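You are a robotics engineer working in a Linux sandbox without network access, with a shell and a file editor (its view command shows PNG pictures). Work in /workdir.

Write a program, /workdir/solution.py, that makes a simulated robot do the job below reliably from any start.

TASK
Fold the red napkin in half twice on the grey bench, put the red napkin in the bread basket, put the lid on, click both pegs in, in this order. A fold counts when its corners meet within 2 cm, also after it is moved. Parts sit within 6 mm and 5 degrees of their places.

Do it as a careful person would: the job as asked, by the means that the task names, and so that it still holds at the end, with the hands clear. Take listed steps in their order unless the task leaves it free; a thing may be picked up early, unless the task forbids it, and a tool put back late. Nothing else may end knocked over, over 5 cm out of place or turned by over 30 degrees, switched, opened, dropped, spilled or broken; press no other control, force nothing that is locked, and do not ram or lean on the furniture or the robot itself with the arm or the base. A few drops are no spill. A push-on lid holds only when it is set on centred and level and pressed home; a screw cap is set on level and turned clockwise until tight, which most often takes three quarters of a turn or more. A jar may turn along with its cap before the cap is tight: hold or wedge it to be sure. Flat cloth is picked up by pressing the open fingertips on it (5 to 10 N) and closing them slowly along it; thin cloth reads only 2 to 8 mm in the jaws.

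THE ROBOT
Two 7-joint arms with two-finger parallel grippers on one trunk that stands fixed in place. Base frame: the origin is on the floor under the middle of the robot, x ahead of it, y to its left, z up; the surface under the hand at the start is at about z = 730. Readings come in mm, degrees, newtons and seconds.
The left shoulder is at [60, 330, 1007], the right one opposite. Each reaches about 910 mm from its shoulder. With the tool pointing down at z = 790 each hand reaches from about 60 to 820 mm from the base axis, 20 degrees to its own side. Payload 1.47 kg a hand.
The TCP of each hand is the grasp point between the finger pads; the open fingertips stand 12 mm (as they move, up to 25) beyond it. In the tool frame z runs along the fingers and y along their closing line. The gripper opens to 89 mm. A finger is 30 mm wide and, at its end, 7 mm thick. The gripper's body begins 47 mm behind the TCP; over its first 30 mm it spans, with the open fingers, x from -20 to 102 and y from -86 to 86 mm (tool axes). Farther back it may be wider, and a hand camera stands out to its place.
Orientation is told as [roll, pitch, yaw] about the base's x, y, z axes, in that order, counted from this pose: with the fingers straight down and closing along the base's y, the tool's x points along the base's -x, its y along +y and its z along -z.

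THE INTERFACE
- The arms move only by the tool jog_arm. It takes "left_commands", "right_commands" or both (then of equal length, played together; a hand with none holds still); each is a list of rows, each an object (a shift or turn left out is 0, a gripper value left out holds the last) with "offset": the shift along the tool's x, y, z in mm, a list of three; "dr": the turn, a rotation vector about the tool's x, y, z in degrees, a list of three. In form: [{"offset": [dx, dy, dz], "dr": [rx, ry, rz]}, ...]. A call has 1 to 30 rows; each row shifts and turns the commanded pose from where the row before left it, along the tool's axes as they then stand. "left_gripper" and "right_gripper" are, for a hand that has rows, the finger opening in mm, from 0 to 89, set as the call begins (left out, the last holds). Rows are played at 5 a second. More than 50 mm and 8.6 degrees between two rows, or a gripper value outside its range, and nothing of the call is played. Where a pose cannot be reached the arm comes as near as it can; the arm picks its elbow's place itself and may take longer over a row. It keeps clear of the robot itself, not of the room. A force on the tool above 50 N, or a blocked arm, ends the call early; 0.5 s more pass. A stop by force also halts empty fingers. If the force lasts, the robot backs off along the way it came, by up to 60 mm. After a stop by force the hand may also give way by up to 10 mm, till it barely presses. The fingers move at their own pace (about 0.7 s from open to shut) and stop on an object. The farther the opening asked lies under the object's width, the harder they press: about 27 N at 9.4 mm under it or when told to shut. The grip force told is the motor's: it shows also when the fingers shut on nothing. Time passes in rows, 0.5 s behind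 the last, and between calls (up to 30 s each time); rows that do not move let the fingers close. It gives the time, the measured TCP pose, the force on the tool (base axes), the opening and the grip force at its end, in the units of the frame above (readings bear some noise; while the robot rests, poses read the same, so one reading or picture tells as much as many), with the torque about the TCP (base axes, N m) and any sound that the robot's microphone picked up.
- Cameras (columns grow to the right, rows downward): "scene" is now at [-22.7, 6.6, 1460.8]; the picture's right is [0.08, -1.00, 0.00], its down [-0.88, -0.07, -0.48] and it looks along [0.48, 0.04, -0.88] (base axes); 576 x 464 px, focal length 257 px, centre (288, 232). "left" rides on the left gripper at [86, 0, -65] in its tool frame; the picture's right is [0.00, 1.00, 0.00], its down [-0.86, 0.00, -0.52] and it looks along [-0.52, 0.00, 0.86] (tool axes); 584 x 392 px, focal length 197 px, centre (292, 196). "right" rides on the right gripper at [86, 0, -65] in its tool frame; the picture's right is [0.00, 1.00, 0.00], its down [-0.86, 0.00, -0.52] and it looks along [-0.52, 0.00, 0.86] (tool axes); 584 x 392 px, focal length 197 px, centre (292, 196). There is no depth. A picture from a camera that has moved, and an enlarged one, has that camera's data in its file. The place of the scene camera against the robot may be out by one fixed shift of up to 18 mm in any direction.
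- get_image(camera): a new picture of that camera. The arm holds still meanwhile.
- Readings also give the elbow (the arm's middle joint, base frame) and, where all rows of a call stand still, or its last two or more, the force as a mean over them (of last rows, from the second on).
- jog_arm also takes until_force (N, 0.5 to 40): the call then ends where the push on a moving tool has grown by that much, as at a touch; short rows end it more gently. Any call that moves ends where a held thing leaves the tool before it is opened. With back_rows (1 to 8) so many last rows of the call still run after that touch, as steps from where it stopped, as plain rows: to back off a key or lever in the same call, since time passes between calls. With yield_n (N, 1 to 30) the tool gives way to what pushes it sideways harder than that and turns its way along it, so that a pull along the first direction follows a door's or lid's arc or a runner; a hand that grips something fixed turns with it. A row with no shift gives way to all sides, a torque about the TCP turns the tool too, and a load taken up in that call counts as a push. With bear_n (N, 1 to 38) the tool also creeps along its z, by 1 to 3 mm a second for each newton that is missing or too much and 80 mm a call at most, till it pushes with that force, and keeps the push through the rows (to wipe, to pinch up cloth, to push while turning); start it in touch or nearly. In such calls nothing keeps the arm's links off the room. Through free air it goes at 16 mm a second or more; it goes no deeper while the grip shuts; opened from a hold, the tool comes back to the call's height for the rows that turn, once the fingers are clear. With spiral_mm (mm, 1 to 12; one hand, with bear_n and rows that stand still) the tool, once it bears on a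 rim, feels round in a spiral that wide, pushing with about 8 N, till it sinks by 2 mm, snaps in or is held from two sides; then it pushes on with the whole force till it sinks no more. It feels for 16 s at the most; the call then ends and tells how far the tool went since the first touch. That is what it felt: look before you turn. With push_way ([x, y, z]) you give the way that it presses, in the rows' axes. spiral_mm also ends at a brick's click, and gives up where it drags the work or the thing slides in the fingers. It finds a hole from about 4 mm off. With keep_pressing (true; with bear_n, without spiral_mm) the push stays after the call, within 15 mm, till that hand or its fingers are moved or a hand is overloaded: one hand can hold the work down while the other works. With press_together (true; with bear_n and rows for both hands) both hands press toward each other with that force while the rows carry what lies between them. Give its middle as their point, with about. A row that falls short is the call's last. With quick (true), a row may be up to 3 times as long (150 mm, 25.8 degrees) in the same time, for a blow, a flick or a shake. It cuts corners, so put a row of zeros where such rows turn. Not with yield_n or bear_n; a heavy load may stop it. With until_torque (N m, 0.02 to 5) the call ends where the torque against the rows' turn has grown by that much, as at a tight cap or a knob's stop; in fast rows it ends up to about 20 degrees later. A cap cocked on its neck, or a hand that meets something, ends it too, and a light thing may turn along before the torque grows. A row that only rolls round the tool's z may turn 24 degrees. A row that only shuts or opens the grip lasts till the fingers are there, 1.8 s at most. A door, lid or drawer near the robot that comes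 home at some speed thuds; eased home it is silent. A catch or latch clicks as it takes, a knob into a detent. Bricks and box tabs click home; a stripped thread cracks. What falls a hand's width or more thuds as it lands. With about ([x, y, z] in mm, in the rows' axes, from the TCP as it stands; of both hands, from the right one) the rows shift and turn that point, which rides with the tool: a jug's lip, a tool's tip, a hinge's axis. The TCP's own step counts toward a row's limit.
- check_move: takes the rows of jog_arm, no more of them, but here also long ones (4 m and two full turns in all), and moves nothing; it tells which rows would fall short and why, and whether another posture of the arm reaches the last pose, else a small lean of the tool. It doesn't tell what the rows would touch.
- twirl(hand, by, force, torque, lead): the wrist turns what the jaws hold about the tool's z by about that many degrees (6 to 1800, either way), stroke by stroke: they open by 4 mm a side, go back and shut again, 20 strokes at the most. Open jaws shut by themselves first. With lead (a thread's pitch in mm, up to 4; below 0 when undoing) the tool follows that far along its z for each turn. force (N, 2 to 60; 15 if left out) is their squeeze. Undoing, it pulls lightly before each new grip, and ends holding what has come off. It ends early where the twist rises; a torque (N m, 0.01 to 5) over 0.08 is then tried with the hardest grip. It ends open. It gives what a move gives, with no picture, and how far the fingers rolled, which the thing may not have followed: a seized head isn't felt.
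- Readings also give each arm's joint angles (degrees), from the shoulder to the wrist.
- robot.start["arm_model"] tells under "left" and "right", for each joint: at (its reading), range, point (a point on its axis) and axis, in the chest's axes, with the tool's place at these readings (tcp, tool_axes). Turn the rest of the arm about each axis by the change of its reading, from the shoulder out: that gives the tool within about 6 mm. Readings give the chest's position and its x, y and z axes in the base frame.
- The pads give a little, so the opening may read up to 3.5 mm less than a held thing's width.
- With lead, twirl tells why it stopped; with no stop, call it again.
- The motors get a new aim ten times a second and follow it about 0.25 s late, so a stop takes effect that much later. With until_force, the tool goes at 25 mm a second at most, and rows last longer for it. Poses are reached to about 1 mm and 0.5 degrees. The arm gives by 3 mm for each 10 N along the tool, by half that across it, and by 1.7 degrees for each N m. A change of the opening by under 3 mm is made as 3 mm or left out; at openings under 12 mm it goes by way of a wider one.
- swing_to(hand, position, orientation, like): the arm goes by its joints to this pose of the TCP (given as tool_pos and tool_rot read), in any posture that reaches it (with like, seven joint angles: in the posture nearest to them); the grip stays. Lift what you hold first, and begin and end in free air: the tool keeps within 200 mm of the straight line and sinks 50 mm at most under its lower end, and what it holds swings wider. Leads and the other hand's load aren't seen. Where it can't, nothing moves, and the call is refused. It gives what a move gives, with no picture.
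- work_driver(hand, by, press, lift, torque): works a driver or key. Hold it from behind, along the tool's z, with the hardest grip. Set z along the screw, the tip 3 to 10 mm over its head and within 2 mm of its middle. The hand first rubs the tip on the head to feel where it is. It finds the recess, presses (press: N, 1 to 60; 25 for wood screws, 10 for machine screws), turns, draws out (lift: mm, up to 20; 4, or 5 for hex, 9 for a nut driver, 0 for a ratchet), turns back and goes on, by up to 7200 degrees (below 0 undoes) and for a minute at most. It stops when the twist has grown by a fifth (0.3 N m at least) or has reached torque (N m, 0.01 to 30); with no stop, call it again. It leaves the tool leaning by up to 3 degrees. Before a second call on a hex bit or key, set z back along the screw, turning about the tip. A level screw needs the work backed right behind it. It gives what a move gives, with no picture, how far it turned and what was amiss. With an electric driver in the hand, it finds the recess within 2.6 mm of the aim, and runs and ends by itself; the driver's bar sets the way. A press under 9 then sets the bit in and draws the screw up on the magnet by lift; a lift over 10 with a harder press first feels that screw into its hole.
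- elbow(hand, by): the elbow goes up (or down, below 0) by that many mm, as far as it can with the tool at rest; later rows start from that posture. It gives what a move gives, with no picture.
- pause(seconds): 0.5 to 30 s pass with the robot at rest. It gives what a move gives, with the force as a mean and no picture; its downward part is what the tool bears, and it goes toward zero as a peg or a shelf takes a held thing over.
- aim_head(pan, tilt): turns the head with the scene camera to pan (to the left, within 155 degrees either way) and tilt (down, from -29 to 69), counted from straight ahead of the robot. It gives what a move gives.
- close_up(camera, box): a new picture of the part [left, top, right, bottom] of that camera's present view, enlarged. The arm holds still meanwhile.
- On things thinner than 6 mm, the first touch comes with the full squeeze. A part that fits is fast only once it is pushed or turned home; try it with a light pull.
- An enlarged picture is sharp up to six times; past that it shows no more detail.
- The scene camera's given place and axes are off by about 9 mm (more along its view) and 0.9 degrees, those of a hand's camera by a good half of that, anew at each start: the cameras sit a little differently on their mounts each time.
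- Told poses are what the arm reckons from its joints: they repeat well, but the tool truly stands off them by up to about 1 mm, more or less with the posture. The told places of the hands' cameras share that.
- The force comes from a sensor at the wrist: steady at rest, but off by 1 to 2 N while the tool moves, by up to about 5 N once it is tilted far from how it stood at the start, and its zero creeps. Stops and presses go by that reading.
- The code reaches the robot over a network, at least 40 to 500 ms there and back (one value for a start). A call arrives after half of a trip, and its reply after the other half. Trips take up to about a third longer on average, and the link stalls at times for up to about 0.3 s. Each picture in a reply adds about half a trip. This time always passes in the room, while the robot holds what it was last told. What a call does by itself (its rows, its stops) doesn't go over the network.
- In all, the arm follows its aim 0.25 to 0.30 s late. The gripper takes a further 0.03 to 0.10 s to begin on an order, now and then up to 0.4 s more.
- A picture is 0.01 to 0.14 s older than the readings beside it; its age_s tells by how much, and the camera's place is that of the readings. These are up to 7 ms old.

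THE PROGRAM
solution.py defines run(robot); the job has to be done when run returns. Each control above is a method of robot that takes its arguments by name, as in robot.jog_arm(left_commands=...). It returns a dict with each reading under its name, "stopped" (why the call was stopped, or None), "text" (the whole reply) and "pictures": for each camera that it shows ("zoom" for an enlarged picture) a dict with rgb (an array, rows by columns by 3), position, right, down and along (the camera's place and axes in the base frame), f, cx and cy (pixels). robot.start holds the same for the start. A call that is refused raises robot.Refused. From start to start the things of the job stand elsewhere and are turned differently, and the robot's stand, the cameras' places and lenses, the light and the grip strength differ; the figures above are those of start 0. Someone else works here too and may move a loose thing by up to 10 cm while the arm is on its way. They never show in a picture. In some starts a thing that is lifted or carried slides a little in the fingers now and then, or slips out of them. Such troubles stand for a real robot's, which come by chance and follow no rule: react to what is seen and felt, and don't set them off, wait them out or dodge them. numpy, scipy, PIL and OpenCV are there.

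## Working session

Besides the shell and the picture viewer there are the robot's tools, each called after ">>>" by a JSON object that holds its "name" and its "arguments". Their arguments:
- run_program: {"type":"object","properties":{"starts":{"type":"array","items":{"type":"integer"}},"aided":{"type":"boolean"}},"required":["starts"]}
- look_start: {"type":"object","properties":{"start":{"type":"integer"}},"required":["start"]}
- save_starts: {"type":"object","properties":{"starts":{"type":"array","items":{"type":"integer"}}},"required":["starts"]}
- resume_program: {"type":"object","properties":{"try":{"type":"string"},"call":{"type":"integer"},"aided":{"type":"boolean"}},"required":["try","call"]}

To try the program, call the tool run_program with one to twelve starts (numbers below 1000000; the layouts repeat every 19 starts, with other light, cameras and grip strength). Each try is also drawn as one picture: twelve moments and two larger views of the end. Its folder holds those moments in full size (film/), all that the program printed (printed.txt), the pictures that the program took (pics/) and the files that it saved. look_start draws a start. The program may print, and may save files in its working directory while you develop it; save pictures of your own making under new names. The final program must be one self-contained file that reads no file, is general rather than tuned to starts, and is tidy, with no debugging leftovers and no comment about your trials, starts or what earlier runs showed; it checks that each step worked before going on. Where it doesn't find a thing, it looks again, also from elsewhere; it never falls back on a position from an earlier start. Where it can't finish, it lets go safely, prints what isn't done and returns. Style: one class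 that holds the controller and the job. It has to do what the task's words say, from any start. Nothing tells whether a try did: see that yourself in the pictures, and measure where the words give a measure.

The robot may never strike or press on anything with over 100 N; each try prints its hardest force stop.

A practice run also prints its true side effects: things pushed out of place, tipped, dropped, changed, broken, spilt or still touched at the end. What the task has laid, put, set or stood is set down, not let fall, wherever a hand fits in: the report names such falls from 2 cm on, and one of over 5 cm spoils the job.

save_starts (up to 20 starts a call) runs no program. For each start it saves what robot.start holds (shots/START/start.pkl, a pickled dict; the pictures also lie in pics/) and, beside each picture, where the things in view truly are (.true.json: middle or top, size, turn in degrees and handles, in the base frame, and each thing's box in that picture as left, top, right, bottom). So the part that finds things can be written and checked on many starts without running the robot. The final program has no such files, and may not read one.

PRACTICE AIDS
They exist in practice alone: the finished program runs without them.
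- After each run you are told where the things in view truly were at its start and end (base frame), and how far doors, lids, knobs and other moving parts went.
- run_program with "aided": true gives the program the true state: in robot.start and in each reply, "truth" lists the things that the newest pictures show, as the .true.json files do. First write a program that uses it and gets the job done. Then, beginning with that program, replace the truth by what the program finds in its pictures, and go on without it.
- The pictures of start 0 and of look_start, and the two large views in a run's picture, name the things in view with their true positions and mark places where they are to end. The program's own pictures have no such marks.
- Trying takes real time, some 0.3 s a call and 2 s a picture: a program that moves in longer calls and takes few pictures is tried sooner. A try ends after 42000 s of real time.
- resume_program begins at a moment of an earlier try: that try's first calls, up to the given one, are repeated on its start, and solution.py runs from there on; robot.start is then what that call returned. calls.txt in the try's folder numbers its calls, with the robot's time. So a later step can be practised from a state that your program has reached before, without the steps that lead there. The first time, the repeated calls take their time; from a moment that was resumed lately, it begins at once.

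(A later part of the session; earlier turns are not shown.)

```bash
cd /workdir; cat src/f_cloth.py
```

```text
    # ------------------------------------------------------------ room for the napkin

    def plan_zone(self):
        """Choose where the napkin is spread, between the basket and the lid, and the way in which it enters the basket."""
        xy, near = self.bench_grid(4.).xy.reshape(-1, 2), self.wall - BENCH_DEPTH
        right = xy[weave_distance(xy, self.basket) < 0, 1].max()
        left = xy[weave_distance(xy, self.lid) < 0, 1].min()
        x, y = max(near + 185, 370 + near / 2), max(right + 195, min(0, left - 230))
        if self.rack and self.rack.centre[1] - 46 < y + 195:
            y = max(self.rack.centre[1] - 241, (right + self.rack.centre[1] - 46) / 2)
        self.zone = at((x, y))
        entries = [heading(self.basket.yaw + turn) for turn in (0, 90, 180, 270)]
        approach = lambda entry: np.array([self.basket.centre - u * entry + v * across(entry)
                                           for u in range(190, 370, 15) for v in range(-90, 91, 15)])
        self.entry = min(entries, key=lambda entry: norm(approach(entry).mean(0) - self.zone) + self.off_bench(approach(entry)))
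        self.lane = np.vstack([xy[(abs(xy[:, 1] - y) < 205) & (xy[:, 0] < x + 270)][::7], approach(self.entry)[:, :2]])

    def off_bench(self, points):
        """By how much points come too near to the bench's edge or to the wall."""
        return max(0, self.wall - BENCH_DEPTH + 15 - points[:, 0].min(), points[:, 0].max() - self.wall + 15)

    def view_napkin(self):
        """Map the napkin from above, wherever it lies."""
        centre = at(self.heap.mean(0)) if len(self.heap) else self.zone
        for _ in range(3):
            hand = hand_for(centre)
            other = HANDS[hand == 'left']
            self.travel({hand: self.viewpoint(hand, centre, 480), other: self.rest_pose(other)}, settle=2)
            view, grid = self.picture(hand, centre, 245), make_grid(centre, (290, 250), 1.2)
            napkin = map_napkin(view, grid)
            if napkin and napkin.whole:
                self.heap = grid.xy[napkin.mask][::40]
                self.note_pegs(view, grid)
                return napkin
            points = find_napkin(self.picture(hand), self.bench_grid())
            if not len(points):
                break
            centre = at((points.min(0) + points.max(0)) / 2)
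        raise RuntimeError('the napkin is not seen')

    def clear_zone(self, napkin):
        """Move one thing that is in the napkin's way, if there is any. Gives whether there was."""
        if weave_distance(self.lane, self.lid).min() < 0:
            spot = self.free_spot(['left'], 168, lambda xy: np.linalg.norm(xy - self.lid.centre[:2], axis=1), [self.lid], 135, 170)
            if spot is not None:
                self.measure_lid('left')
                self.carry_lid('left', spot)
                return True
        room = lambda peg, points: np.linalg.norm(points - peg.centre[:2], axis=1).min()
        pegs = [peg for peg in self.pegs if room(peg, self.lane) < 35 or room(peg, self.heap) < 50]
        if not pegs:
            return False
        peg = max(pegs, key=lambda peg: room(peg, self.heap))
        if room(peg, self.heap) < 32:
            self.uncover(napkin, peg)
            return True
        hand = 'left' if norm((peg.centre - SHOULDER['left'])[:2]) < 690 or peg.centre[1] > 0 else 'right'
        peg = self.examine(hand, peg)
        if not peg.whole:
            self.lay_peg(hand, peg)
            return True
        spot = self.free_spot([hand], 48, lambda xy: np.linalg.norm(xy - peg.centre[:2], axis=1), [peg], 80, 150)
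        if spot is None:
            raise RuntimeError('there is no room for a peg')
        self.move_peg(hand, peg, spot)
        return True

    def uncover(self, napkin, peg):
        """Lift the napkin off a peg that it touches."""
        away = unit(napkin.centre - at(peg.centre))
        inner = self.heap[np.linalg.norm(self.heap - peg.centre[:2], axis=1) > 55]
        place = at(inner[np.argmin(np.linalg.norm(inner - (peg.centre + 45 * away)[:2], axis=1))])
        hand = 'left' if place[1] > -20 else 'right'
        pose = min((self.cloth_pose(hand, place, bearing(away) + turn) for turn in (0, 180)), key=lambda pose: self.strain(hand, pose, 50))
        self.make_room(hand, place)
        self.pinch({hand: pose}, 50, 8)
        pull = 95 * away
        pull[0] = max(pull[0], min(0, self.wall - BENCH_DEPTH + 150 - place[0]))
        self.go({hand: [shifted(pose, UP * height + share * pull) for height, share in ((60, .25), (60, .9), (25, 1))]}, step=25.)
        self.let_go(hand, 60, 90.)

    # ------------------------------------------------------------ holding cloth

    def cloth_pose(self, hand, place, yaw, leans=(), uneven=1.):
        """A pose with both fingertips about level that leans at least as far as each of leans says."""
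        pose = self.aim(hand, place, yaw, 50, uneven)
        lean = pose.lean
        for least in leans:
            lean = lean + max(0, norm(least) - lean @ unit(least)) * unit(least)
        return make_pose(place, pose.yaw, lean)

    def press(self, poses, opening, force):
        """Set the fingertips on the napkin and bear on it."""
        low = {hand: skimming(pose, opening, 2) for hand, pose in poses.items()}
        self.travel({hand: shifted(pose, UP * 22) for hand, pose in low.items()}, grip=opening, height=95.)
        self.move(low, step=6., until_force=force)
        for _ in range(5):
            self.hold(poses, 2, bear_n=force)
            if all(self.force(hand)[2] > force / 2 for hand in poses):
                break

    def pinch(self, poses, opening, force):
        """Press the open fingertips on the napkin and close them along it."""
        self.press(poses, opening, force)
        if self.hold(poses, 1, grip=0, bear_n=force, limit=True):
            self.hold(poses, 1, grip=0, bear_n=force)
        self.taken.update(poses)
        self.move({hand: shifted(self.pose(hand), UP * 12) for hand in poses})
        if not all(.6 < self.opening(hand) < 17 for hand in poses):
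            raise RuntimeError('the napkin was not caught')

    def pair_poses(self, centre, height, gap, askew, turn=0., pitch=0., uneven=40.):
        """Both hands side by side about centre, facing along turn, the fingers pitched that way.

        They close across the line between them, cameras outside, but for the turn that askew gives for each.
        """
        ways = {hand: -SIDE[hand] * heading(turn + 90) for hand in HANDS}
        return {hand: self.cloth_pose(hand, at(centre - way * gap / 2, height), bearing(way) + askew[hand],
                                      [lean_apart(gap) * way, pitch * heading(turn)], uneven) for hand, way in ways.items()}

    def both(self, stations, **options):
        """Take both hands through pairs of poses."""
        self.go({hand: [station[hand] for station in stations] for hand in HANDS}, within=25., **options)

    # ------------------------------------------------------------ spreading the napkin

    def pair_grips(self, holds, inset):
        """Ways for both hands to take two holds, so far inside the edge, with their costs."""
        places = [hold.place if hold.inward is None else hold.place + (10 + inset) * hold.corner * hold.way + inset * hold.inward
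                  for hold in holds]
        line = places[0] - places[1]
        turn, gap = wrap(bearing(line) - 90), norm(line)
        if abs(turn) > 105 or min(place[0] for place in places) < self.wall - BENCH_DEPTH + 15:
            return
        for flipped in [()] + [('left',), ('right',)] * (gap > 225) + [HANDS] * (gap > 290):
            cost, poses, turned = .2 * max(0, abs(turn) - 55) + 3 * len(flipped), {}, {}
            for hand, hold, place in zip(HANDS, holds, places):
                turned[hand] = -SIDE[hand] * 180 * (hand in flipped)
                square, middle = 180 + SIDE[hand] * 90 + turn, bearing(outward(hand, place)) + 180
                bent, most = wrap(bearing(hold.way) - square), np.clip(gap - 110, 15, 65)
                yaw = np.clip(square + np.clip(bent, -most, most) + turned[hand], middle - 160, middle + 160)
                poses[hand] = self.cloth_pose(hand, place, yaw, [lean_apart(gap) * heading(yaw - turned[hand])])
                cost += .5 * abs(square + bent + turned[hand] - yaw) + self.strain(hand, shifted(poses[hand], UP * 3), 50)
                cost += 3 * max(0, abs(square - turn + turned[hand] - 180 + SIDE[hand] * 30) - 160)
            left, right = (hull(poses[hand], 50) @ unit(line) for hand in HANDS)
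            cost += 5 * max(0, 10 - left.min() + right.max())
            spare = sum(10 + inset if hold.corner else 17 for hold in holds)
            yield cost, SimpleNamespace(poses=poses, askew=turned, reach=NAPKIN - 4 - spare, edge=holds[0].inward is not None)

    def choose_holds(self, napkin, inset, side):
        """The best grip to lift the napkin with, if any, and the way along x to lay it with the same face down.

        Holds toward side are preferred, and an edge that led the last time is passed over. Chance helps after many passes.
        """
        choices, pairs = [], [(merit + .5 * ((a.place + b.place) / 2 - napkin.centre) @ side, (a, b)) for merit, (a, b) in find_holds(napkin)]
        for merit, holds in sorted(pairs, key=lambda pair: -pair[0])[:25]:
            merit += 20 * (self.passes > 4) * self.chance.random()
            for a, b in (holds, holds[::-1]):
                way = 1 if (napkin.centre - a.place) @ across(a.place - b.place) > 0 else -1
                again = way == self.way and unit(a.place - b.place)[1] > .8
                choices += [(merit - cost - 25 * again, grip, way) for cost, grip in self.pair_grips((a, b), inset)]
        return max(choices, key=lambda choice: choice[0])[1:] if choices else (None, 0)

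    def spread(self, napkin, side=(0, 0, 0), top_only=False, flip=False):
        """Lift the napkin with both hands, draw it taut and lay it out with a long drag.

        A pinch astride the edge takes all layers there; one that is set inside it takes only the top layer.
        """
        inset = 24 if top_only else 10
        grip, way = self.choose_holds(napkin, inset, side)
        self.passes += 1
        if grip is None:
            return self.fetch_napkin(napkin)
        gap = norm(grip.poses['left'].tip - grip.poses['right'].tip)
        pair = lambda x, height, gap: self.pair_poses(vec(x, self.zone[1], 0), height, gap, grip.askew)
        length, far = NAPKIN - 10 + 35 * (gap < 230), min(790, self.wall - 110)
        near = self.wall - BENCH_DEPTH + (20 + inset if grip.edge and gap > 270 else 150)
        way = 1 if far - near < NAPKIN - 30 else -way if flip else way
        end = max(self.zone[0] + (190 if grip.edge else 150) * way, near)
        start, top = np.clip(end - way * (length + 70), 270, far), length + 20
        self.pinch(grip.poses, 50, 8)
        lifted = pair(start, top, gap)
        stations = [{hand: self.hover(hand, self.pose(hand), 50, 0) for hand in HANDS}]
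        for share in (.25, .5, .75):
            stations.append({hand: self.hover(hand, between(stations[0][hand], lifted[hand], share), 0, 0) for hand in HANDS})
            apart = stations[-1]['left'].tip - stations[-1]['right'].tip
            for hand in HANDS:
                stations[-1][hand].tip += SIDE[hand] * (gap * unit(apart) - apart) / 2
        self.heap, self.way = self.zone[None, :2], way
        self.both(stations + [lifted], step=35.)
        if gap < grip.reach - 8 and all(self.opening(hand) > .6 for hand in HANDS):
            self.move(pair(start, top, grip.reach + 6), step=10., until_force=3.5)
            gap = min(norm(self.pose('left').tip - self.pose('right').tip) - 3, grip.reach)
        else:
            self.hold(HANDS, 4)
        path = (start + way * 50, top - 35), (start + way * (top - 60), 45), (end, 14)
        self.both([pair(x, height, gap) for x, height in path], step=35.)
        self.hold(HANDS, 1, grip=60)
        self.both([pair(end + way * 10, 70, gap)])
        self.fresh = True

    def smooth(self, napkin, way):
        """Press on one edge of the napkin and draw it that way along x, which rolls out what lies folded under it."""
        inner = napkin.grid.xy[morph(napkin.mask, cv2.MORPH_ERODE, 14 / napkin.grid.step)]
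        ends = {hand: inner[np.argmax(inner @ vec(way, SIDE[hand] * .5))] for hand in HANDS}
        line = ends['left'] - ends['right']
        places = {hand: inner[np.argmin(np.linalg.norm(inner - ends[hand] + SIDE[hand] * .12 * line - vec(5 * way, 0), axis=1))] for hand in HANDS}
        line, middle = at(places['left']) - at(places['right']), at(places['left'] + places['right']) * vec(.5, .5, 1)
        goal = middle + vec(100 * way, np.clip(self.zone[1] - napkin.centre[1], -20, 20), 0)
        goal[0] = np.clip(goal[0], max(self.wall - BENCH_DEPTH + 20, 290), min(self.wall - 100, 830))
        pair = lambda middle, line: self.pair_poses(middle, 0, norm(line), dict.fromkeys(HANDS, 0), bearing(line) - 90)
        first, last = pair(middle, line), pair(goal, norm(line) * unit(line * vec(.4, 1, 0)))
        if line[1] < 130 or abs(line[0]) > 90 or any(self.strain(hand, poses[hand], 0) > 30 for poses in (first, last) for hand in HANDS):
            return
        self.press(first, 0, 4)
        self.move({hand: shifted(self.pose(hand), last[hand].tip - first[hand].tip) for hand in HANDS}, step=12., bear_n=4)
        self.go({hand: self.hover(hand, self.pose(hand), 50, 0) for hand in HANDS}, within=25.)
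        self.heap = self.zone[None, :2]

    def curl(self, napkin, out):
        """How high the spread napkin's corner that points along out stands, judged by a second, slanting look."""
        tip = farthest(napkin, out)
        over = tip - 210 * out
        hand = hand_for(over)
        yaw = min((bearing(out) + 90, bearing(out) - 90), key=lambda yaw: wrist_yaw(hand, over, yaw)[1])
        self.make_room(hand, over + vec(0, -SIDE[hand] * 100, 0))
        self.travel({hand: self.viewpoint(hand, over, 190, yaw, 20.)}, settle=2)
        view = self.picture(hand, tip, 80)
        slanted = map_napkin(view, make_grid(tip - 25 * out, 90, 1.2))
        if slanted is None:
            raise RuntimeError("the napkin's corner is not seen")
        slopes = [(tip - place) @ out / (place[2] - BENCH_Z) for place in (view.place, napkin.seen_from)]
        return 2 + (farthest(slanted, out) - tip) @ out / (slopes[0] - slopes[1])

    # ------------------------------------------------------------ folding

    def crowding(self, points):
        """How badly cloth at these points would meet things or leave the bench (0: not at all)."""
        return 4 * max(15 - self.clearance(points).min(), self.off_bench(points))

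    def lay_fold(self, poses, wanted, turn, askew, pitch):
        """Lift the napkin by the ridge that both hands hold, and lay both halves down together.

        The fold leads, against the way turn, and the napkin's middle ends near the place wanted.
        """
        def laid(goal, along, height, share=1.):
            return self.pair_poses(goal - along * heading(turn), height, gap, askew, turn, pitch * share)

        def cost(goal):
            stations = laid(goal, -140, 170, .4), laid(goal, -5, 45), laid(goal, end, low), laid(goal, 95, low, .7)
            return (.1 * norm(goal - wanted) + self.crowding(goal + swept)
                    + sum(self.strain(hand, pose, wide) for poses in stations for hand, pose in poses.items()))

        left, right = (at(poses[hand].tip) for hand in HANDS)
        gap, centre, first = norm(left - right), (left + right) / 2, wrap(bearing(left - right) - 90)
        wide, hang, end = 44 - pitch / 3.5, (NAPKIN - RIDGE) / 2, 88 - RIDGE / 2
        low = max(10, 7 + max(BENCH_Z - hull(pose, wide)[:, 2].min() for pose in laid(wanted, end, 0).values()))
        swept = np.array([u * heading(turn) + v * (gap / 2 + 25) * heading(turn + 90)
                          for u in range(-90, 140, 20) for v in np.linspace(-1, 1, 15)])
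        goal = min((wanted + vec(x, y, 0) for x in range(-100, 61, 20) for y in range(-60, 61, 20)), key=cost)
        start = goal + 140 * heading(turn)
        stations = [self.pair_poses(centre + share * (start - centre), hang + 34, gap, askew, first + share * (turn - first))
                    for share in (0, .33, .67, 1)]
        self.heap = goal[None, :2]
        self.both([{hand: shifted(pose, UP * 100) for hand, pose in poses.items()}] + stations, step=25., settle=4)
        self.hanging()
        path = (-135, hang + 14, .4), (-85, hang - 16, .7), (end - 70, 45), (end - 25, max(30, low)), (end, low)
        self.both([laid(goal, *step) for step in path], step=25.)
        self.hold(HANDS, 1, grip=wide)
        self.both([laid(goal, 95, low, .7), laid(goal, 105, 80, .3)], step=20.)

    def hanging(self):
        if min(self.opening(hand) for hand in HANDS) < .6:
            raise RuntimeError('the napkin slipped out')

    def ridge_poses(self, left, right, askew):
        """Both hands closing across the line through two places on the bench."""
        return self.pair_poses((left + right) / 2, 0, norm(left - right), askew, wrap(bearing(left - right) - 90), uneven=0.)

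    def fold_once(self, middles):
        """Pinch up the middle line of the spread napkin and fold it there."""
        askew = {'left': -180, 'right': 0}
        ahead = across(middles['left'].way)
        poses = self.ridge_poses(*(middles[hand].place + 20 * middles[hand].way + 1.5 * ahead for hand in HANDS), askew)
        self.pinch(poses, RIDGE, 8)
        self.lay_fold(poses, self.zone + vec(10, 0, 0), FIRST_FOLD, askew, 0)

    def pinch_fold(self, pose, way):
        """Pinch both layers of the halved napkin where they are joined; a pinch that takes only one is spread again."""
        for outward_by in (0, 2, -3):
            self.pinch({'right': shifted(pose, -outward_by * way)}, RIDGE, 12)
            if self.opening('right') > 2.6:
                return
            self.move({'right': shifted(self.pose('right'), -UP * 12)}, step=4., until_force=6)
            self.hold(['right'], 2, bear_n=10)
            self.hold(['right'], 4, grip=RIDGE, bear_n=10)
        raise RuntimeError('only one layer of the napkin was caught')

    def fold_again(self, napkin):
        """Fold the halved napkin across its middle.

        A pinch takes both layers only where they are joined. So the right hand pinches the fold and draws
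        it aside, which raises a ridge in both layers, and the left hand closes on the open end of that ridge.
        """
        centre, way, _ = bounding_box(napkin, FIRST_FOLD)
        u, v = (napkin.outline - centre[:2]) @ way[:2], (napkin.outline - centre[:2]) @ across(way)[:2]
        fold, rim = (np.median(u[(abs(v) < 40) & (side * u > 0)]) for side in (-1, 1))
        askew = dict.fromkeys(HANDS, 0)
        poses = self.ridge_poses(centre + (rim - 25) * way, centre + (fold + 17) * way, askew)
        self.make_room('right', poses['right'].tip)
        self.pinch_fold(poses['right'], way)
        eased = make_pose(poses['right'].tip + UP * 15, poses['right'].yaw, poses['right'].lean - 8 * way)
        self.go({'right': [eased, shifted(eased, -DRAW * way)]}, step=10.)
        poses = {hand: shifted(pose, -DRAW * way) for hand, pose in poses.items()}
        self.travel({'left': skimming(poses['left'], 0, 40)}, grip=RIDGE, height=90.)
        self.go({'left': skimming(poses['left'], 0, 10)}, step=12., settle=1)
        self.hold(['left'], 1, grip=0)
        self.taken.update(poses)
        if not 3. < self.opening('left') < 8:
            raise RuntimeError('the ridge in the napkin was missed')
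        self.lay_fold(poses, self.zone + vec(85, 0, 0), 0, askew, 40)

    # ------------------------------------------------------------ into the basket, and out of it

    def scoop(self, pose, out):
        """Push all layers at the napkin's edge up against the inner finger, which stands still at pose.

        The hand tilts as it closes, so that the outer finger stays on the bench. A poor hold is spread again.
        """
        def posed(width):
            tilt = np.degrees(np.arcsin(STACK / (max(width, 24) + 7)))
            return make_pose(pose.tip + (outward_by + max(width, 6) / 2) * out, pose.yaw, pose.lean - tilt * out)

        def slide(width, step):
            goal = posed(width)
            goal.tip[2] = self.pose('right').tip[2]
            self.move({'right': goal}, step, width, settle=1, bear_n=12)

        for outward_by in (0, 4, -3):
            self.press({'right': posed(SCOOP + 6 - outward_by)}, SCOOP + 6 - outward_by, 12)
            for width, step in ((38, 10.), (26, 10.), (0, 3.)):
                slide(width, step)
            self.move({'right': shifted(self.pose('right'), UP * 12)}, settle=1)
            if 3.9 < self.opening('right') < 9.5:
                self.taken['right'] = posed(0)
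                return
            self.move({'right': shifted(self.pose('right'), -UP * 12)}, step=4., until_force=6)
            slide(SCOOP + 6, 5.)
        raise RuntimeError('not all layers of the napkin were caught')

    def put_napkin(self, napkin):
        """Take the twice folded napkin by its closed edge, and draw it over a side of the basket into it."""
        centre, way, sizes = bounding_box(napkin, 0)
        out, arm, basket = -across(way), sizes[1] / 2 - SCOOP, self.basket.centre
        self.entry = entry = heading(bearing(self.entry) + wrap(self.basket.yaw - bearing(self.entry), 90))
        place, turn = centre + arm * out, wrap(bearing(entry) - bearing(out))
        yaw = min((bearing(out) + 90, bearing(out) - 90),
                  key=lambda yaw: max(wrist_yaw('right', place, yaw)[1], wrist_yaw('right', basket, yaw + turn)[1]))
        pick, ready = self.cloth_pose('right', place, yaw, uneven=0.), basket - (200 + arm) * entry
        path = [(at(centre + share * (ready - centre) + arm * heading(bearing(out) + share * turn), 20), share * turn, 0)
                for share in np.linspace(0, 1, 7)]
        path += [(at(basket + along * entry, height), turn, lean) for along, height, lean in
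                 ((-185, 85, 0), (-110, 95, 0), (-40, 75, 0), (30, 50, 5), (78, 25, 10), (66, 10, 10))]
        stations = [make_pose(tip, pick.yaw + turned, self.cloth_pose('right', tip, yaw + turned, [lean * entry], 40.).lean)
                    for tip, turned, lean in path]
        self.make_room('right', place)
        self.scoop(pick, out)
        self.heap = basket[None, :2]
        self.go({'right': stations}, step=22.)
        self.let_go('right', 40, 90.)

    def stowed_miss(self):
        """About how far the corners of the napkin in the basket lie from each other."""
        centre = at(self.basket.centre, 10)
        napkin = map_napkin(self.look('right', centre, 170, 400), make_grid(centre, 190, 1.2), 10.)
        inside = napkin and box_distance(napkin.outline, centre, self.basket.yaw, (BASKET_INNER, BASKET_INNER)).max() < 8
        return fold_miss(napkin, across(self.entry), 2) if inside else np.inf

    def fetch_napkin(self, napkin):
        """Bring a napkin that lies in or on the basket back to the bench."""
        inner = napkin.grid.xy[morph(napkin.mask, cv2.MORPH_ERODE, 12 / napkin.grid.step)][::7]
        depth = box_distance(inner, self.basket.centre, self.basket.yaw, (BASKET_INNER, BASKET_INNER))
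        place = at(inner[np.argmax(np.minimum(abs(depth + 10), 70) - 20 * (depth > 0) + .02 * inner[:, 1])])
        inside = weave_distance(place, self.basket) < 0
        poses = [self.cloth_pose('right', at(place, 4 * inside), self.basket.yaw + turn) for turn in (0, 90, 180, 270)]
        pose = min(poses, key=lambda pose: self.strain('right', shifted(pose, UP * 3), 50, [self.basket] * int(inside))
                   + .1 * wrist_yaw('right', place, pose.yaw)[1])
        self.make_room('right', self.zone + vec(0, 60, 0))
        self.pinch({'right': pose}, 50, 8)
        self.taken['right'] = self.cloth_pose('right', self.zone, pose.yaw)
        stations = [self.hover('right', pose, 150, 0), self.aim('right', at(self.zone + vec(100, -40, 0), 330), pose.yaw),
                    self.aim('right', at(self.zone + vec(60, 0, 0), 200), pose.yaw), self.aim('right', at(self.zone - vec(70, 0, 0), 18), pose.yaw)]
        self.heap = self.zone[None, :2]
        self.go({'right': stations}, step=30., within=25.)
        self.let_go('right', 60, 90.)
```

```bash
cd /workdir; cat src/g_job.py; cat dev/debug.py dev/m2.py; cat dev/z3.py; cat dev/ed.py
```

```text
    # ------------------------------------------------------------ the job

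    def advance_napkin(self):
        """Look at the napkin and do what it needs next. Gives whether it lies folded in the basket."""
        self.ease_arms()
        napkin, folds, self.folds = self.view_napkin(), self.folds, 0
        limit = min(17 + self.redone, 21)
        if weave_distance(self.heap, self.basket).min() < -12:
            self.stowed = folds >= 2 and self.stowed_miss() < limit + 2
            if not self.stowed:
                self.redone += 1
                self.fetch_napkin(napkin)
        elif not folds:
            self.prepare_napkin(napkin)
        elif fold_miss(napkin, heading(FIRST_FOLD * (folds == 1)), min(folds, 2)) > limit:
            self.redone += 1
            self.spread(napkin, heading(FIRST_FOLD if folds == 1 else 45), top_only=True)
        elif folds == 1:
            self.folds = 1
            self.fold_again(napkin)
            self.folds = 2
        else:
            self.folds = 2
            self.locate('right', self.basket)
            self.put_napkin(napkin)
        return self.stowed

    def prepare_napkin(self, napkin):
        """Take one step toward a napkin that lies flat on a clear bench, and fold it once when it does."""
        if self.clear_zone(napkin):
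            return
        middles, area, fresh, self.fresh = find_middle_line(napkin), napkin.area / NAPKIN ** 2, self.fresh, False
        if middles:
            top = unit(middles['left'].way + across(middles['left'].way))
            curled = next((out for out, most in ((top, 11), (-top, 14)) if self.curl(napkin, out) > most + 2 * self.flips), None)
            if curled is None:
                self.fold_once(middles)
                self.folds, self.passes, self.area, self.way = 1, 0, .5, None
            else:
                self.flips += 1
                self.spread(napkin, curled, flip=True)
        elif fresh and area > .6:
            self.smooth(napkin, -self.way)
        else:
            before, self.area = self.area, area
            self.spread(napkin, top_only=area < min(.7, before + .06))

    def put_lid(self):
        """Bring the lid onto the basket, by way of a place that both hands reach. Gives whether it is seated."""
        self.heap = self.lane = np.zeros((0, 2))
        self.ease_arms()
        if self.lid.level > TAB_TOP:
            self.measure_lid('right')
            self.basket.centre, self.basket.yaw = self.lid.centre, self.lid.yaw
            self.seats = [at(hole, BLOCK_TOP) for hole in self.lid.holes]
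            return True
        if norm((self.lid.centre - SHOULDER['right'])[:2]) > 690:
            self.measure_lid('left')
            self.carry_lid('left', self.lid_spot(), self.basket.yaw)
        else:
            if not self.locate('right', self.basket):
                raise RuntimeError("the basket's holes are not seen")
            self.measure_lid('right')
            self.carry_lid('right', self.basket.centre, self.basket.yaw, BLOCK_TOP)
        return False

    def click_peg(self, index):
        """Stand a peg in a hole, unless one stands there, and click it home."""
        self.ease_arms()
        if not (self.mishaps and not self.holding('right') and self.peg_stands(index)):
            self.stand_peg(index)
        self.press_peg(index)
        return True

    def put_back(self, hands):
        """Set down what these hands hold, where they took it, and open them."""
        homes = {hand: self.taken[hand] for hand in hands if hand in self.taken and self.opening(hand) > .6}
        self.taken = {hand: pose for hand, pose in self.taken.items() if hand not in hands}
        if homes:
            self.travel({hand: shifted(pose, UP * 24) for hand, pose in homes.items()}, height=130.)
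            self.move({hand: shifted(pose, UP * 1) for hand, pose in homes.items()}, step=5., until_force=4)
        self.hold(hands, 1, grip={hand: min(max(self.opening(hand) + 18, 40), 89) for hand in hands})
        self.go({hand: self.hover(hand, self.pose(hand), 60, 60) for hand in hands}, step=25., within=40.)

    def recover(self):
        """Empty the hands, but for a peg that is ready for its hole, and map the bench anew."""
        self.peg_ready = self.peg_ready and self.holding('right')
        if self.mount:
            self.put_back(HANDS[:1] if self.peg_ready else HANDS)
            self.rest(*HANDS)
            self.ease_arms()
        else:
            self.calibrate()
            for hand in HANDS:
                self.straighten(hand)
        self.survey((0, -50, 40)[self.mishaps % 3])
        if not self.stowed:
            self.plan_zone()
        self.lost = False

    def work(self, step, rounds):
        """Repeat a step till it says that its part is done, and recover from what goes wrong. Gives whether it is."""
        self.mishaps = 0
        for _ in range(rounds):
            try:
                if self.lost:
                    self.recover()
                if step():
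                    return True
            except (RuntimeError, self.robot.Refused) as trouble:
                print('Trying again:', trouble)
                self.lost, self.mishaps = True, self.mishaps + 1
        return False

    def run(self):
        parts = [('fold the napkin twice and put it in the basket', self.advance_napkin, 90), ('put the lid on', self.put_lid, 14),
                 ('click the first peg in', lambda: self.click_peg(0), 8), ('click the second peg in', lambda: self.click_peg(1), 8)]
        while parts and self.work(*parts[0][1:]):
            parts.pop(0)
        try:
            if parts:
                self.put_back(HANDS)
            self.rest(*HANDS)
        except (RuntimeError, self.robot.Refused) as trouble:
            print('The hands are not drawn back:', trouble)
        print('Not done: ' + '; '.join(part[0] for part in parts) if parts else 'The job is done.')


def run(robot):
    Job(robot).run()


import os, builtins, time, pickle, traceback, glob
_log = open('log.txt', 'a', buffering=1)
np.set_printoptions(suppress=True, linewidth=200, precision=1)
def log(*a): builtins.print(*a, file=_log)
class Proxy:
    def __init__(s, robot): s.r = robot; s.start = robot.start; s.Refused = robot.Refused; s.n = 0; s.t = 0; s.truth = robot.start.get('truth'); s.job = None
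    def __getattr__(s, name):
        f = getattr(s.r, name)
        def call(**kw):
            import sys
            fr = sys._getframe(1); names = []
            while fr and len(names) < 7:
                if fr.f_code.co_name not in ('_hd', '_mv', '_pt', 'p', '_sm', '_cu', '_sp', 'jog', 'move', 'go', 'run', 'attempt', '_pic', '_ch', '_pi', '_vn', '_hg', '_wk', 'work', 'both', 'main', '<module>', '<dictcomp>', '<listcomp>', '<lambda>') and fr.f_code.co_filename.endswith('solution.py'): names.append(fr.f_code.co_name)
                fr = fr.f_back
            t = time.time(); o = f(**kw); s.n += 1; s.t = o.get('time_s', s.t)
            if o.get('truth'): s.truth = o['truth']
            txt = f"#{s.n} {s.t:.1f} r{time.time()-t:.1f} {'/'.join(names[::-1][-4:])} {name[:4]} " + ' '.join(f'{k}={v if not isinstance(v, list) or "commands" not in k else len(v)}'.replace('_commands', '').replace('_gripper', 'G') for k, v in kw.items())
            for h in HANDS:
                if h + '_commands' in kw or kw.get('hand') == h:
                    R = Rotation.from_euler('xyz', o[h + '_tool_rot'], degrees=True).as_matrix() @ TOOL_DOWN; y, l = yaw_and_lean(R)
                    txt += f"\n      {h[0]} {np.array(o[h+'_tool_pos'])+TIP*R[:,2]} y{y:.0f} l{l[:2].round()} F{o[h+'_ft_force']}{o[h+'_torque'] if 'bear_n' in kw else ''} o{o[h+'_opening']}/{o[h+'_finger_force']:.0f} J{np.round(o[h+'_joint angles']).astype(int).tolist()}"
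            if name not in ('close_up', 'get_image'):
                for l in o['text'].split('\n'):
                    if l and not l.startswith(('time_s', 'left_', 'right_', 'chest', 'head', 'left joints allow', 'right joints allow')): txt += '\n      > ' + l[:260]
            else:
                s.last = o
            log(txt)
            return o
        return call
def mark(job, tag):
    d = {k: v for k, v in vars(job).items() if k not in ('robot', 'state', '_view')}
    pickle.dump(d, open(f'state_{tag}.pkl', 'wb')); log('MARK', tag, 'call', job.robot.n, 't', job.robot.t)
def restore(job, path):
    vars(job).update(pickle.load(open(path, 'rb')))
    if 'left_tool_pos' not in job.state: job.state.update(job.robot.pause(seconds=.5))
def start_no(): return int(os.getcwd().split('start')[-1].split('_')[0])
def truth(job, name):
    return [t for t in job.robot.truth or [] if t['name'] == name and 'centre' in t]
def run(robot):
    job = Job(Proxy(robot))
    try: main(job)
    except Exception as e:
        log(traceback.format_exc()); builtins.print('ERR', str(e)[:80])

_looks = []
def keep(job, tag, view=None, **more):
    """save the newest picture with truth"""
    view = view or job._view; t = [t for t in job.robot.truth or [] if t['name'] == 'red napkin']; t = t[0] if t else None
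    v = SimpleNamespace(**vars(view)); v.rgb = cv2.imencode('.png', view.rgb[:, :, ::-1])[1]
    _looks.append(dict(tag=tag, view=v, truth=t, call=job.robot.n, t=job.robot.t, zone=job.zone, **more)); pickle.dump(_looks, open('looks.pkl', 'wb'))
    if t:
        Q = np.array(t['own_corners']); d = lambda a, b: int(norm(Q[a] - Q[b]))
        log('RES', tag, 'call', job.robot.n, 't', round(job.robot.t), 'sides', d(0, 1), d(1, 2), d(2, 3), d(3, 0), 'diag', d(0, 2), d(1, 3), 'open', t['lies_open'], 'top', t['top_z'] - 730)
    else: log('RES', tag, 'call', job.robot.n, 't', round(job.robot.t))
_picture = Job.picture
def _pic(job, *a, **k):
    job._view = _picture(job, *a, **k); return job._view
Job.picture = _pic
_choose = Job.choose_holds
def _ch(job, *a):
    g, way = _choose(job, *a)
    if g is None: log('RES NO HOLDS'); return g, way
    poses = g.poses; log('RES holds', g.askew, way, [(p.tip[:2].round(), round(p.yaw), p.lean[:2].round()) for p in poses.values()])
    if _looks: _looks[-1]['spots'] = list(poses.values()); pickle.dump(_looks, open('looks.pkl', 'wb'))
    return g, way
Job.choose_holds = _ch

def own(job):
    job.robot.get_image(camera='scene'); t = truth(job, 'red napkin')
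    return np.array(t[0]['own_corners']) if t else None
def where(job, tag):
    Q = own(job)
    if Q is not None:
        t = truth(job, 'red napkin')[0]
        log('RES', tag, (Q - [0, 0, 730]).astype(int).tolist(), 'max', int(spatial.distance.pdist(Q).max()), 'open', t['lies_open'], 'top', t['top_z'] - 730, 'op', job.opening('left'), job.opening('right'))
    return Q

_pinch = Job.pinch
def _pi(job, poses, *a):
    try: _pinch(job, poses, *a)
    finally:
        log('RES op', [job.opening(h) for h in poses])
        if getattr(job, 'verbose', 0): where(job, 'pinched'); tips(job, 'pinched', list(poses))
Job.pinch = _pi

_tips = []
def tips(job, tag, hands=('right',)):
    for h in hands:
        L = job.lens[h]; (u, v), f = L.centre, L.f
        rgb = job.robot.close_up(camera=h, box=[int(u - .5 * f), int(v - .1 * f), int(u + .5 * f), int(v + .57 * f)])['pictures']['zoom']['rgb']
        im = np.ascontiguousarray(np.asarray(rgb)[:, :, ::-1]); cv2.putText(im, f'{tag} {h[0]} {job.opening(h)}', (4, 22), 0, .8, (0, 255, 255), 2)
        _tips.append(im); cv2.imwrite('tip_%02d.png' % len(_tips), im)
T0 = time.time()
def print(*a): log('RES PRINT', *a); builtins.print(*a)
class Enough(Exception): pass
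JOB = None
def true_err(folds):
    t = truth(JOB, 'red napkin')
    if not t: return -1
    D = spatial.distance.squareform(spatial.distance.pdist(np.array(t[0]['own_corners'])))
    return np.sort(D, 1)[:, 1].max() if folds == 1 else D.max()
_fold_miss = fold_miss
def fold_miss(napkin, way, folds):
    m = _fold_miss(napkin, way, folds); kind = 'stowed' if getattr(JOB, '_in', 0) else ('half', 'quarter')[folds - 1]
    keep(JOB, kind, basket=JOB.basket, way=way); JOB.folds = folds; mark(JOB, kind + str(JOB.robot.n)); JOB.folds = 0
    log('RES ===', kind, 'true', int(true_err(folds)), 'seen', round(min(m, 99))); return m
_stowed = Job.stowed_miss
def _sm(job):
    job._in = 1
    try: return _stowed(job)
    finally: job._in = 0
Job.stowed_miss = _sm
_curl = Job.curl
def _cu(job, nap, out):
    t = truth(job, 'red napkin'); mark(job, 'flat%d' % job.robot.n); h = _curl(job, nap, out); keep(job, 'curl', out=out)
    if t:
        Q = np.array(t[0]['own_corners']); k = int(np.argmax(Q @ out)); log('RES === curl', 'c%d' % k, 'true', Q[k, 2] - 730, 'seen', round(h), 'dir', round(bearing(out)))
    return h
Job.curl = _cu
_view_napkin = Job.view_napkin
def _vn(job):
    if time.time() - T0 > LIMIT * 60 and job.folds == 0: raise Enough()
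    nap = _view_napkin(job); keep(job, 'p%d' % job.passes + 's' * (not job.fresh) if not job.folds else 'f%d' % job.folds); return nap
Job.view_napkin = _vn
_spread = Job.spread
def _sp(job, nap, *a, **k):
    if k.get('top_only') or k.get('flip'): log('RES', 'TOP' if k.get('top_only') else 'FLIP')
    return _spread(job, nap, *a, **k)
Job.spread = _sp
_hanging = Job.hanging
def _hg(job):
    where(job, 'hanging'); _hanging(job)
Job.hanging = _hg
_hold = Job.hold
def _hd(job, hands, rows=1, grip=None, **k):
    import sys
    ridge = sys._getframe(1).f_code.co_name == 'fold_again'
    if ridge: tips(job, 'open', ['left'])
    r = _hold(job, hands, rows, grip, **k)
    if ridge: tips(job, 'ridge', ['left']); log('RES === ridge', job.opening('right'), job.opening('left'))
    return r
Job.hold = _hd
_move = Job.move
def _mv(job, *a, **k):
    import sys
    name = sys._getframe(1).f_code.co_name; r = _move(job, *a, **k)
    if name == 'scoop' and k.get('settle'): tips(job, 'scoop'); log('RES === scoop', job.opening('right'))
    return r
Job.move = _mv
_work = Job.work
def _wk(job, *a):
    ok = _work(job, *a); mark(job, 'part%d' % job.robot.n); log('RES part', ok, 'min', round((time.time() - T0) / 60)); return ok
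Job.work = _wk
LIMIT = 60
def main(job):
    global JOB
    JOB = job; job.run()
def tilt_for(thick, width): return np.degrees(np.arcsin(thick / (width + 7)))
def steps_scoop(job, edge, out, yaw, steps, shots=()):
    """steps: width, depth of the inner pad, tilt, force (0: in the air at that height)"""
    posed = lambda width, depth, tilt, force: make_pose(edge + (max(width, 6) / 2 - depth) * out, yaw, -tilt * out)
    job.press({'right': posed(*steps[0])}, steps[0][0], steps[0][3]); cop(job, 'pressed')
    for k, s in enumerate(steps[1:], 1):
        p = posed(*s); p.tip[2] = job.pose('right').tip[2]
        if s[3] > 0: job.move({'right': p}, 10. if s[0] else 3., s[0], settle=1, bear_n=s[3])
        else:
            p = skimming(make_pose(at(p.tip), p.yaw, p.lean), s[0], -s[3] + 1.7); job.move({'right': p}, 10., s[0], settle=1)
        cop(job, 'step')
        if k in shots: tips(job, 'step')
    job.move({'right': shifted(job.pose('right'), UP * 12)}); tips(job, 'lifted %d' % run_no()); stack(job, 'lifted', out)
    p = job.pose('right'); job.move({'right': [make_pose(p.tip + UP * 15 + 15 * out, p.yaw), make_pose(p.tip + UP * 60 + 90 * out, p.yaw)]}, 22., settle=1); stack(job, 'drawn', out)
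    rgb = job.robot.get_image(camera='right')['pictures']['right']['rgb']; _tips.append(0); cv2.imwrite('tip_%02d.png' % len(_tips), np.asarray(rgb)[:, :, ::-1])
def still(widths, thick, force, outside=6):
    return [(w, widths[0] - outside, tilt_for(thick, max(w, 24)), force) for w in widths]
V = {
 108: (0, still((62, 50, 38, 26, 0), 2.3, 12)),
 109: (0, still((72, 60, 48), 2.3, 12) + [(24, 42, 7, 6), (0, 33, 7, 6)]),
 110: (0, still((50, 38, 26, 0), 2.3, 12)),
 111: (0, still((72, 60, 46), 2.3, 12) + [(46, 66, 0, -4), (0, 46, 0, -4)]),
}
def VARIANT(job, nap, edge, out, yaw):
    lat, steps = V[run_no()]; steps_scoop(job, edge + lat * across(out), out, yaw, steps, (2,))
def sub(path, old, new, count=1):
    s = open(path).read(); assert s.count(old) >= 1, (path, old[:60]); open(path, 'w').write(s.replace(old, new, count))
def cut(path, start, end, new):
    s = open(path).read(); i = s.index(start); j = s.index(end, i) if end else len(s); open(path, 'w').write(s[:i] + new + s[j:])
G, H, B, C, D, E, F, J = ['/workdir/src/' + n + '.py' for n in 'a_geometry a_hand b_things c_cloth d_control e_rigid f_cloth g_job'.split()]
```

```bash
cd /workdir; sed -n 265,331p src/d_control.py; sed -n 1,15p src/e_rigid.py; cat res.sh lg.sh build.sh; cat dev/z1.py; ls runs | tail -30
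```

```text
        self.heap = max((find_napkin(view, grid) for view in views), key=len)

    def note_weaves(self, views, grid):
        """Enter the lid and the basket in the map."""
        sightings = [(view, weave) for view in views for weave in find_weave(view, grid)]
        sightings.sort(key=lambda pair: (not pair[1].whole, norm(at(pair[0].place) - pair[1].centre)))
        found = {}
        for view, weave in sightings:
            if all(norm(weave.centre - other.centre) > 150 for other in found.values()):
                weave.knob = find_knob(view, weave.centre, 150)
                found.setdefault('basket' if weave.knob is None else 'lid', weave)
        if 'lid' not in found or not ('basket' in found or self.basket):
            raise RuntimeError('the lid or the basket is not seen')
        if 'basket' in found:
            self.basket = SimpleNamespace(**vars(found['basket']), half=123., level=BLOCK_TOP, hole=BASKET_HOLE, holes=[])
        covered = norm(found['lid'].centre - self.basket.centre) < 150
        self.lid = SimpleNamespace(**vars(found['lid']), half=129., level=TAB_TOP + BLOCK_TOP * covered, hole=LID_HOLE, holes=[])
        if not covered:
            self.locate('right', self.basket)
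            self.locate(hand_for(self.lid.centre), self.lid)

    def note_pegs(self, view, grid, forget=True):
        """Enter the pegs that a picture shows in the map, and strike out those that it shows to be gone."""
        found = [peg for peg in find_pegs(view, grid) if self.wall - BENCH_DEPTH < peg.centre[0] < self.wall
                 and all(norm(lift_to(view, peg.centre, PEG_TOP - 6) - at(hole, PEG_TOP - 6)) > 20 for hole in self.seats)]
        if forget:
            shown = ndimage.binary_erosion(top_view(view, grid)[1], iterations=int(12 / grid.step)).astype(float)
            self.pegs = [peg for peg in self.pegs if not sample(grid, shown, [peg.centre], 0)[0]]
        for peg in found:
            twins = [other for other in self.pegs if norm(other.centre - peg.centre) < 18]
            if peg.whole or not twins:
                self.pegs = [other for other in self.pegs if all(other is not twin for twin in twins)] + [peg]
        return found

    def locate(self, hand, thing):
        """Measure the lid or the basket by its two holes. Gives whether they are seen."""
        for shift in ((0, 0, 0), (30, 0, 0), (-30, 30, 0)):
            view = self.look(hand, at(thing.centre + shift, thing.level), 195, 390)
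            pair = find_hole_pair(view, thing.centre, thing.level, thing.hole)
            if pair:
                vars(thing).update(vars(pair))
                return True
            weaves = find_weave(self.picture(hand), make_grid(thing.centre, 300, 2.))
            if weaves:
                thing.centre = min((weave.centre for weave in weaves), key=lambda centre: norm(centre - thing.centre))
        return False

    def clearance(self, points, but=()):
        """The distance of points from the things on the bench."""
        distances = [weave_distance(points, thing) for thing in (self.lid, self.basket) if all(thing is not b for b in but)]
        distances += [box_distance(points, peg.centre, bearing(peg.way), (PEG_LENGTH / 2, PEG_RADIUS), 5)
                      for peg in self.pegs if all(peg is not b for b in but)]
        if self.rack:
            distances.append(box_distance(points, self.rack.centre, self.rack.yaw, (46, 17)))
        return np.min(distances, 0)

    def free_spot(self, hands, room, cost, but=(), edge=None, back=110.):
        """The cheapest place within easy reach that has so much room around it, or None."""
        xy = self.bench_grid(5.).xy.reshape(-1, 2)
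        fits = (self.clearance(xy, but) > room) & (xy[:, 0] > self.wall - BENCH_DEPTH + (edge or room))
        fits &= (xy[:, 0] < self.wall - back) & (abs(xy[:, 1]) < BENCH_HALF - (edge or room) * .6)
        for hand in hands:
            fits &= abs(np.linalg.norm(xy - SHOULDER[hand][:2], axis=1) - 450) < 225
        for taken in (self.heap, self.lane):
            if len(taken):
                fits[fits] = spatial.cKDTree(taken).query(xy[fits])[0] > room
        return at(xy[fits][np.argmin(cost(xy[fits]))]) if fits.any() else None

    # ------------------------------------------------------------ the lid

    def set_down(self, hand, pose, early=14., late=5., force=4.):
        """Lower what a hand holds till it touches, about at pose. Gives how far over pose that was."""
        self.travel({hand: shifted(pose, UP * early)}, height=early + pose.tip[2] - BENCH_Z)
        self.move({hand: shifted(pose, -UP * late)}, step=4., until_force=force)
        return self.pose(hand).tip[2] - pose.tip[2]

    def let_go(self, hand, opening, rise=60.):
        """Open a little and rise."""
        self.hold([hand], 1, grip=opening)
        pose = self.pose(hand)
        self.go({hand: [shifted(pose, -25 * pose.axes[:, 2]), self.hover(hand, pose, rise, opening)]}, step=25.)

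#!/bin/bash
# res.sh RUN : one line a start
for d in runs/$1*; do echo -n "${d##*start}: "; grep "RES\|Error" $d/log.txt | grep -v "holds\|RES op\|cleared\|zone\|log(\|hanging\|RES half\|RES quarter\|RES stowed\|RES f[123]\|RES curl" | sed 's/RES //; s/call [0-9]* t [0-9]* sides.*open//; s/ top \([0-9]*\).0//; s/stopped in //; s/PRINT Trying again: /!/; s/=== //; s/call [0-9]* t [0-9]*//' | cut -c1-50 | tr -s ' ' | uniq | tr '\n' '|'; echo; done
#!/bin/bash
# compact log: lg.sh DIR [from-pattern]
grep -v "^#[0-9]* [0-9.]* r[0-9.]* [a-z_/]* \(clos\|get_\)" $1/log.txt | sed 's/ J\[.*//; s/; the commanded pose.*//; s/stopped in row/row/; s/the force on the tool changed by as much as was asked/touch/; s/ r[0-9]*\.[0-9] / /; s/main\///; s/jog_ //; s/l\[ *-\?0\. *-\?0\.\] //' | tr -s ' ' | awk '/^ /{printf "%s", $0; next}{printf "\n%s", $0}' | cut -c1-${2:-230}
#!/bin/sh
cd /workdir; cat src/*.py dev/debug.py "$@" > solution.py; python3 -c "import ast;ast.parse(open('solution.py').read())"
def run_no(): return int(os.path.basename(os.getcwd()).split('_')[0])
def saved_napkin(path):
    l = [l for l in pickle.load(open(path + '/looks.pkl', 'rb')) if l['tag'] == 'quarter'][-1]
    v = SimpleNamespace(**vars(l['view'])); v.rgb = cv2.imdecode(v.rgb, 1)[:, :, ::-1].copy()
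    return map_napkin(v, make_grid(at(l['truth']['centre']), (290, 250), 1.2))
def tips(job, tag, hands=('right',)):
    for h in hands:
        L = job.lens[h]; (u, v), f = L.centre, L.f
        rgb = job.robot.close_up(camera=h, box=[int(u - .36 * f), int(v + .05 * f), int(u + .36 * f), int(v + .53 * f)])['pictures']['zoom']['rgb']
        im = np.ascontiguousarray(np.asarray(rgb)[:, :, ::-1]); cv2.putText(im, f'{tag} {h[0]} {job.opening(h)}', (4, 22), 0, .8, (0, 255, 255), 2)
        _tips.append(im); cv2.imwrite('tip_%02d.png' % len(_tips), im)
def cop(job, tag):
    p = job.pose('right'); F = p.axes.T @ job.force('right'); T = p.axes.T @ vec(*job.state['right_torque']) * 1000
    low = fingertips(p, job.opening('right'))[:, 2] - 730
    log('RES', tag, 'op', job.opening('right'), 'lean', p.lean[:2].round(1), 'F', F.round(1), 'cop', round((T[0] + 23 * F[1]) / F[2]), 'tips', low.round(1))
def stack(job, tag, out):
    Q = own(job); m = Q.mean(0); d = Q - m
    log('RES', tag.ljust(7), int(spatial.distance.pdist(Q).max()), 'mean', m.round(), ' '.join('(%d,%d,%d)' % (q @ out, q @ across(out), q[2]) for q in d), 'op', job.opening('right'))
def scoop(job, edge, out, yaw, thick, gain, outside=5, widths=(46, 34, 22), force=8):
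    def posed(width):
        tilt = np.degrees(np.arcsin(thick / (width + 7)))
        return make_pose(edge + (outside - widths[0] / 2 - gain * (widths[0] - width) / 2) * out, yaw, -tilt * out)
    job.press({'right': posed(widths[0])}, widths[0], force); cop(job, 'pressed'); tips(job, 'pressed')
    for width in widths[1:]:
        p = posed(width); p.tip[2] = job.pose('right').tip[2]
        job.move({'right': p}, grip=width, bear_n=force, settle=1); cop(job, 'step'); tips(job, 'step')
    p = posed(widths[-1]); p.tip = job.pose('right').tip - gain * (widths[-1] - 6) / 2 * out
    job.move({'right': p}, step=3., grip=0, bear_n=force); job.hold(['right'], 1, grip=0, bear_n=force); cop(job, 'shut'); tips(job, 'shut')
    job.move({'right': shifted(job.pose('right'), UP * 12)}); tips(job, 'lifted'); stack(job, 'lifted', out)
def main(job):
    global JOB
    JOB = job; restore(job, '../105_start19/state_quarter37.pkl'); nap = saved_napkin('../105_start19')
    centre, way, sizes = bounding_box(nap, 0); out = -across(way); edge = centre + sizes[1] / 2 * out
    yaw = job.pose('right').yaw; yaw += wrap(bearing(out) + 90 - yaw, 180); log('RES', centre, sizes, yaw)
    VARIANT(job, nap, edge, out, yaw)
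def VARIANT(job, nap, edge, out, yaw):
    stack(job, 'before', out); scoop(job, edge, out, yaw, 3.5, 1., 7)
099_start32
099_start33
099_start34
099_start35
099_start36
099_start37
100_start19
101_start19
102_start19
103_start19
104_start19
105_start19
106_start19
107_start19
108_start19
109_start19
110_start19
111_start19
112_start39
112_start40
112_start41
112_start42
112_start43
112_start44
112_start45
112_start47
112_start48
112_start49
112_start50
112_start51
```

```bash
cd /workdir; ./res.sh 112 | cut -c1-170 | grep -v "RES op\|holds\|hanging" | head -330
```

```text
39: p0s 0.26|p1 0.65|p1s 0.84|p2 0.97|p2s 0.98|curl c1 true 7.0 seen 11 dir -45|FLIP|p3 0.99|p3s 1.0|p4 0.97|p4s 0.97|p5 0.98|p5s 0.99|p6 1.0|p6s 1.0|p7 0.97|p7s 0.99|p8 
40: p0s 0.32|!something slipped out of a hand|p0s 0.32|p1 0.74|p1s 0.89|p2 0.91|p2s 1.0|curl c1 true 1.0 seen -1 dir -45|curl c3 true 1.0 seen 3 dir 135|half true 5 seen 
41: p0s 0.2|p1 0.38|p2 0.93|p2s 0.98|p3 0.95|p3s 0.99|curl c1 true 14.0 seen 8 dir 44|curl c3 true 12.0 seen 13 dir -136|half true 25 seen 14|ridge 3.3 3.3|quarter true 2
42: p0s 0.3|!the lid is no longer where it was|p0s 0.3|!the lid is no longer where it was|p0s 0.3|!the lid is no longer where it was|p0s 0.3|!the lid is no longer where i
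43: p0s 0.32|p1 0.78|p1s 0.87|p2 0.98|p2s 0.99|curl c3 true 1.0 seen 0 dir 45|curl c1 true 1.0 seen -2 dir -135|half true 4 seen 6|ridge 3.7 3.9|quarter true 10 seen 10|s
44: p0s 0.27|p1 0.45|p2 0.94|p2s 0.97|curl c3 true 1.0 seen -1 dir 46|curl c1 true 1.0 seen 2 dir -134|half true 6 seen 8|ridge 2.7 3.2|quarter true 14 seen 9|scoop 6.5|s
45: p0s 0.31|p1 0.63|p1s 0.76|p2 1.0|curl c1 true 13.0 seen 12 dir 45|FLIP|p3 1.0|curl c3 true 13.0 seen 9 dir -44|curl c1 true 6.0 seen 5 dir 136|half true 13 seen 16|ri
47: p0s 0.28|p1 0.61|p1s 0.77|!row 8 (left hand): the force on the tool passed i|p2s 0.68|TOP|p3 0.83|p3s 0.97|curl c1 true 7.0 seen 7 dir 43|curl c3 true 1.0 seen 3 dir 
48: p0s 0.28|p1 0.8|p1s 0.97|curl c1 true 1.0 seen 1 dir -47|curl c3 true 1.0 seen -1 dir 133|half true 6 seen 10|ridge 3.1 2.8|!the ridge in the napkin was missed|half t
49: p0s 0.22|p1 0.4|p2 0.81|p2s 0.86|p3 0.96|p3s 0.98|curl c1 true 22.0 seen 21 dir 44|FLIP|p4 0.98|curl c1 true 1.0 seen 0 dir 42|curl c3 true 1.0 seen 1 dir -138|half t
50: p0s 0.25|p1 0.45|p2 0.64|p2s 0.69|p3 0.98|p3s 1.0|curl c3 true 1.0 seen 0 dir -45|curl c1 true 1.0 seen 0 dir 135|half true 4 seen 15|ridge 4.0 4.0|quarter true 12 se
51: p0s 0.3|p1 0.71|p1s 0.88|p2 0.98|p2s 1.0|curl c1 true 15.0 seen 13 dir -46|FLIP|p3 0.99|curl c3 true 10.0 seen 8 dir 45|curl c1 true 1.0 seen 2 dir -135|half true 9 s
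```

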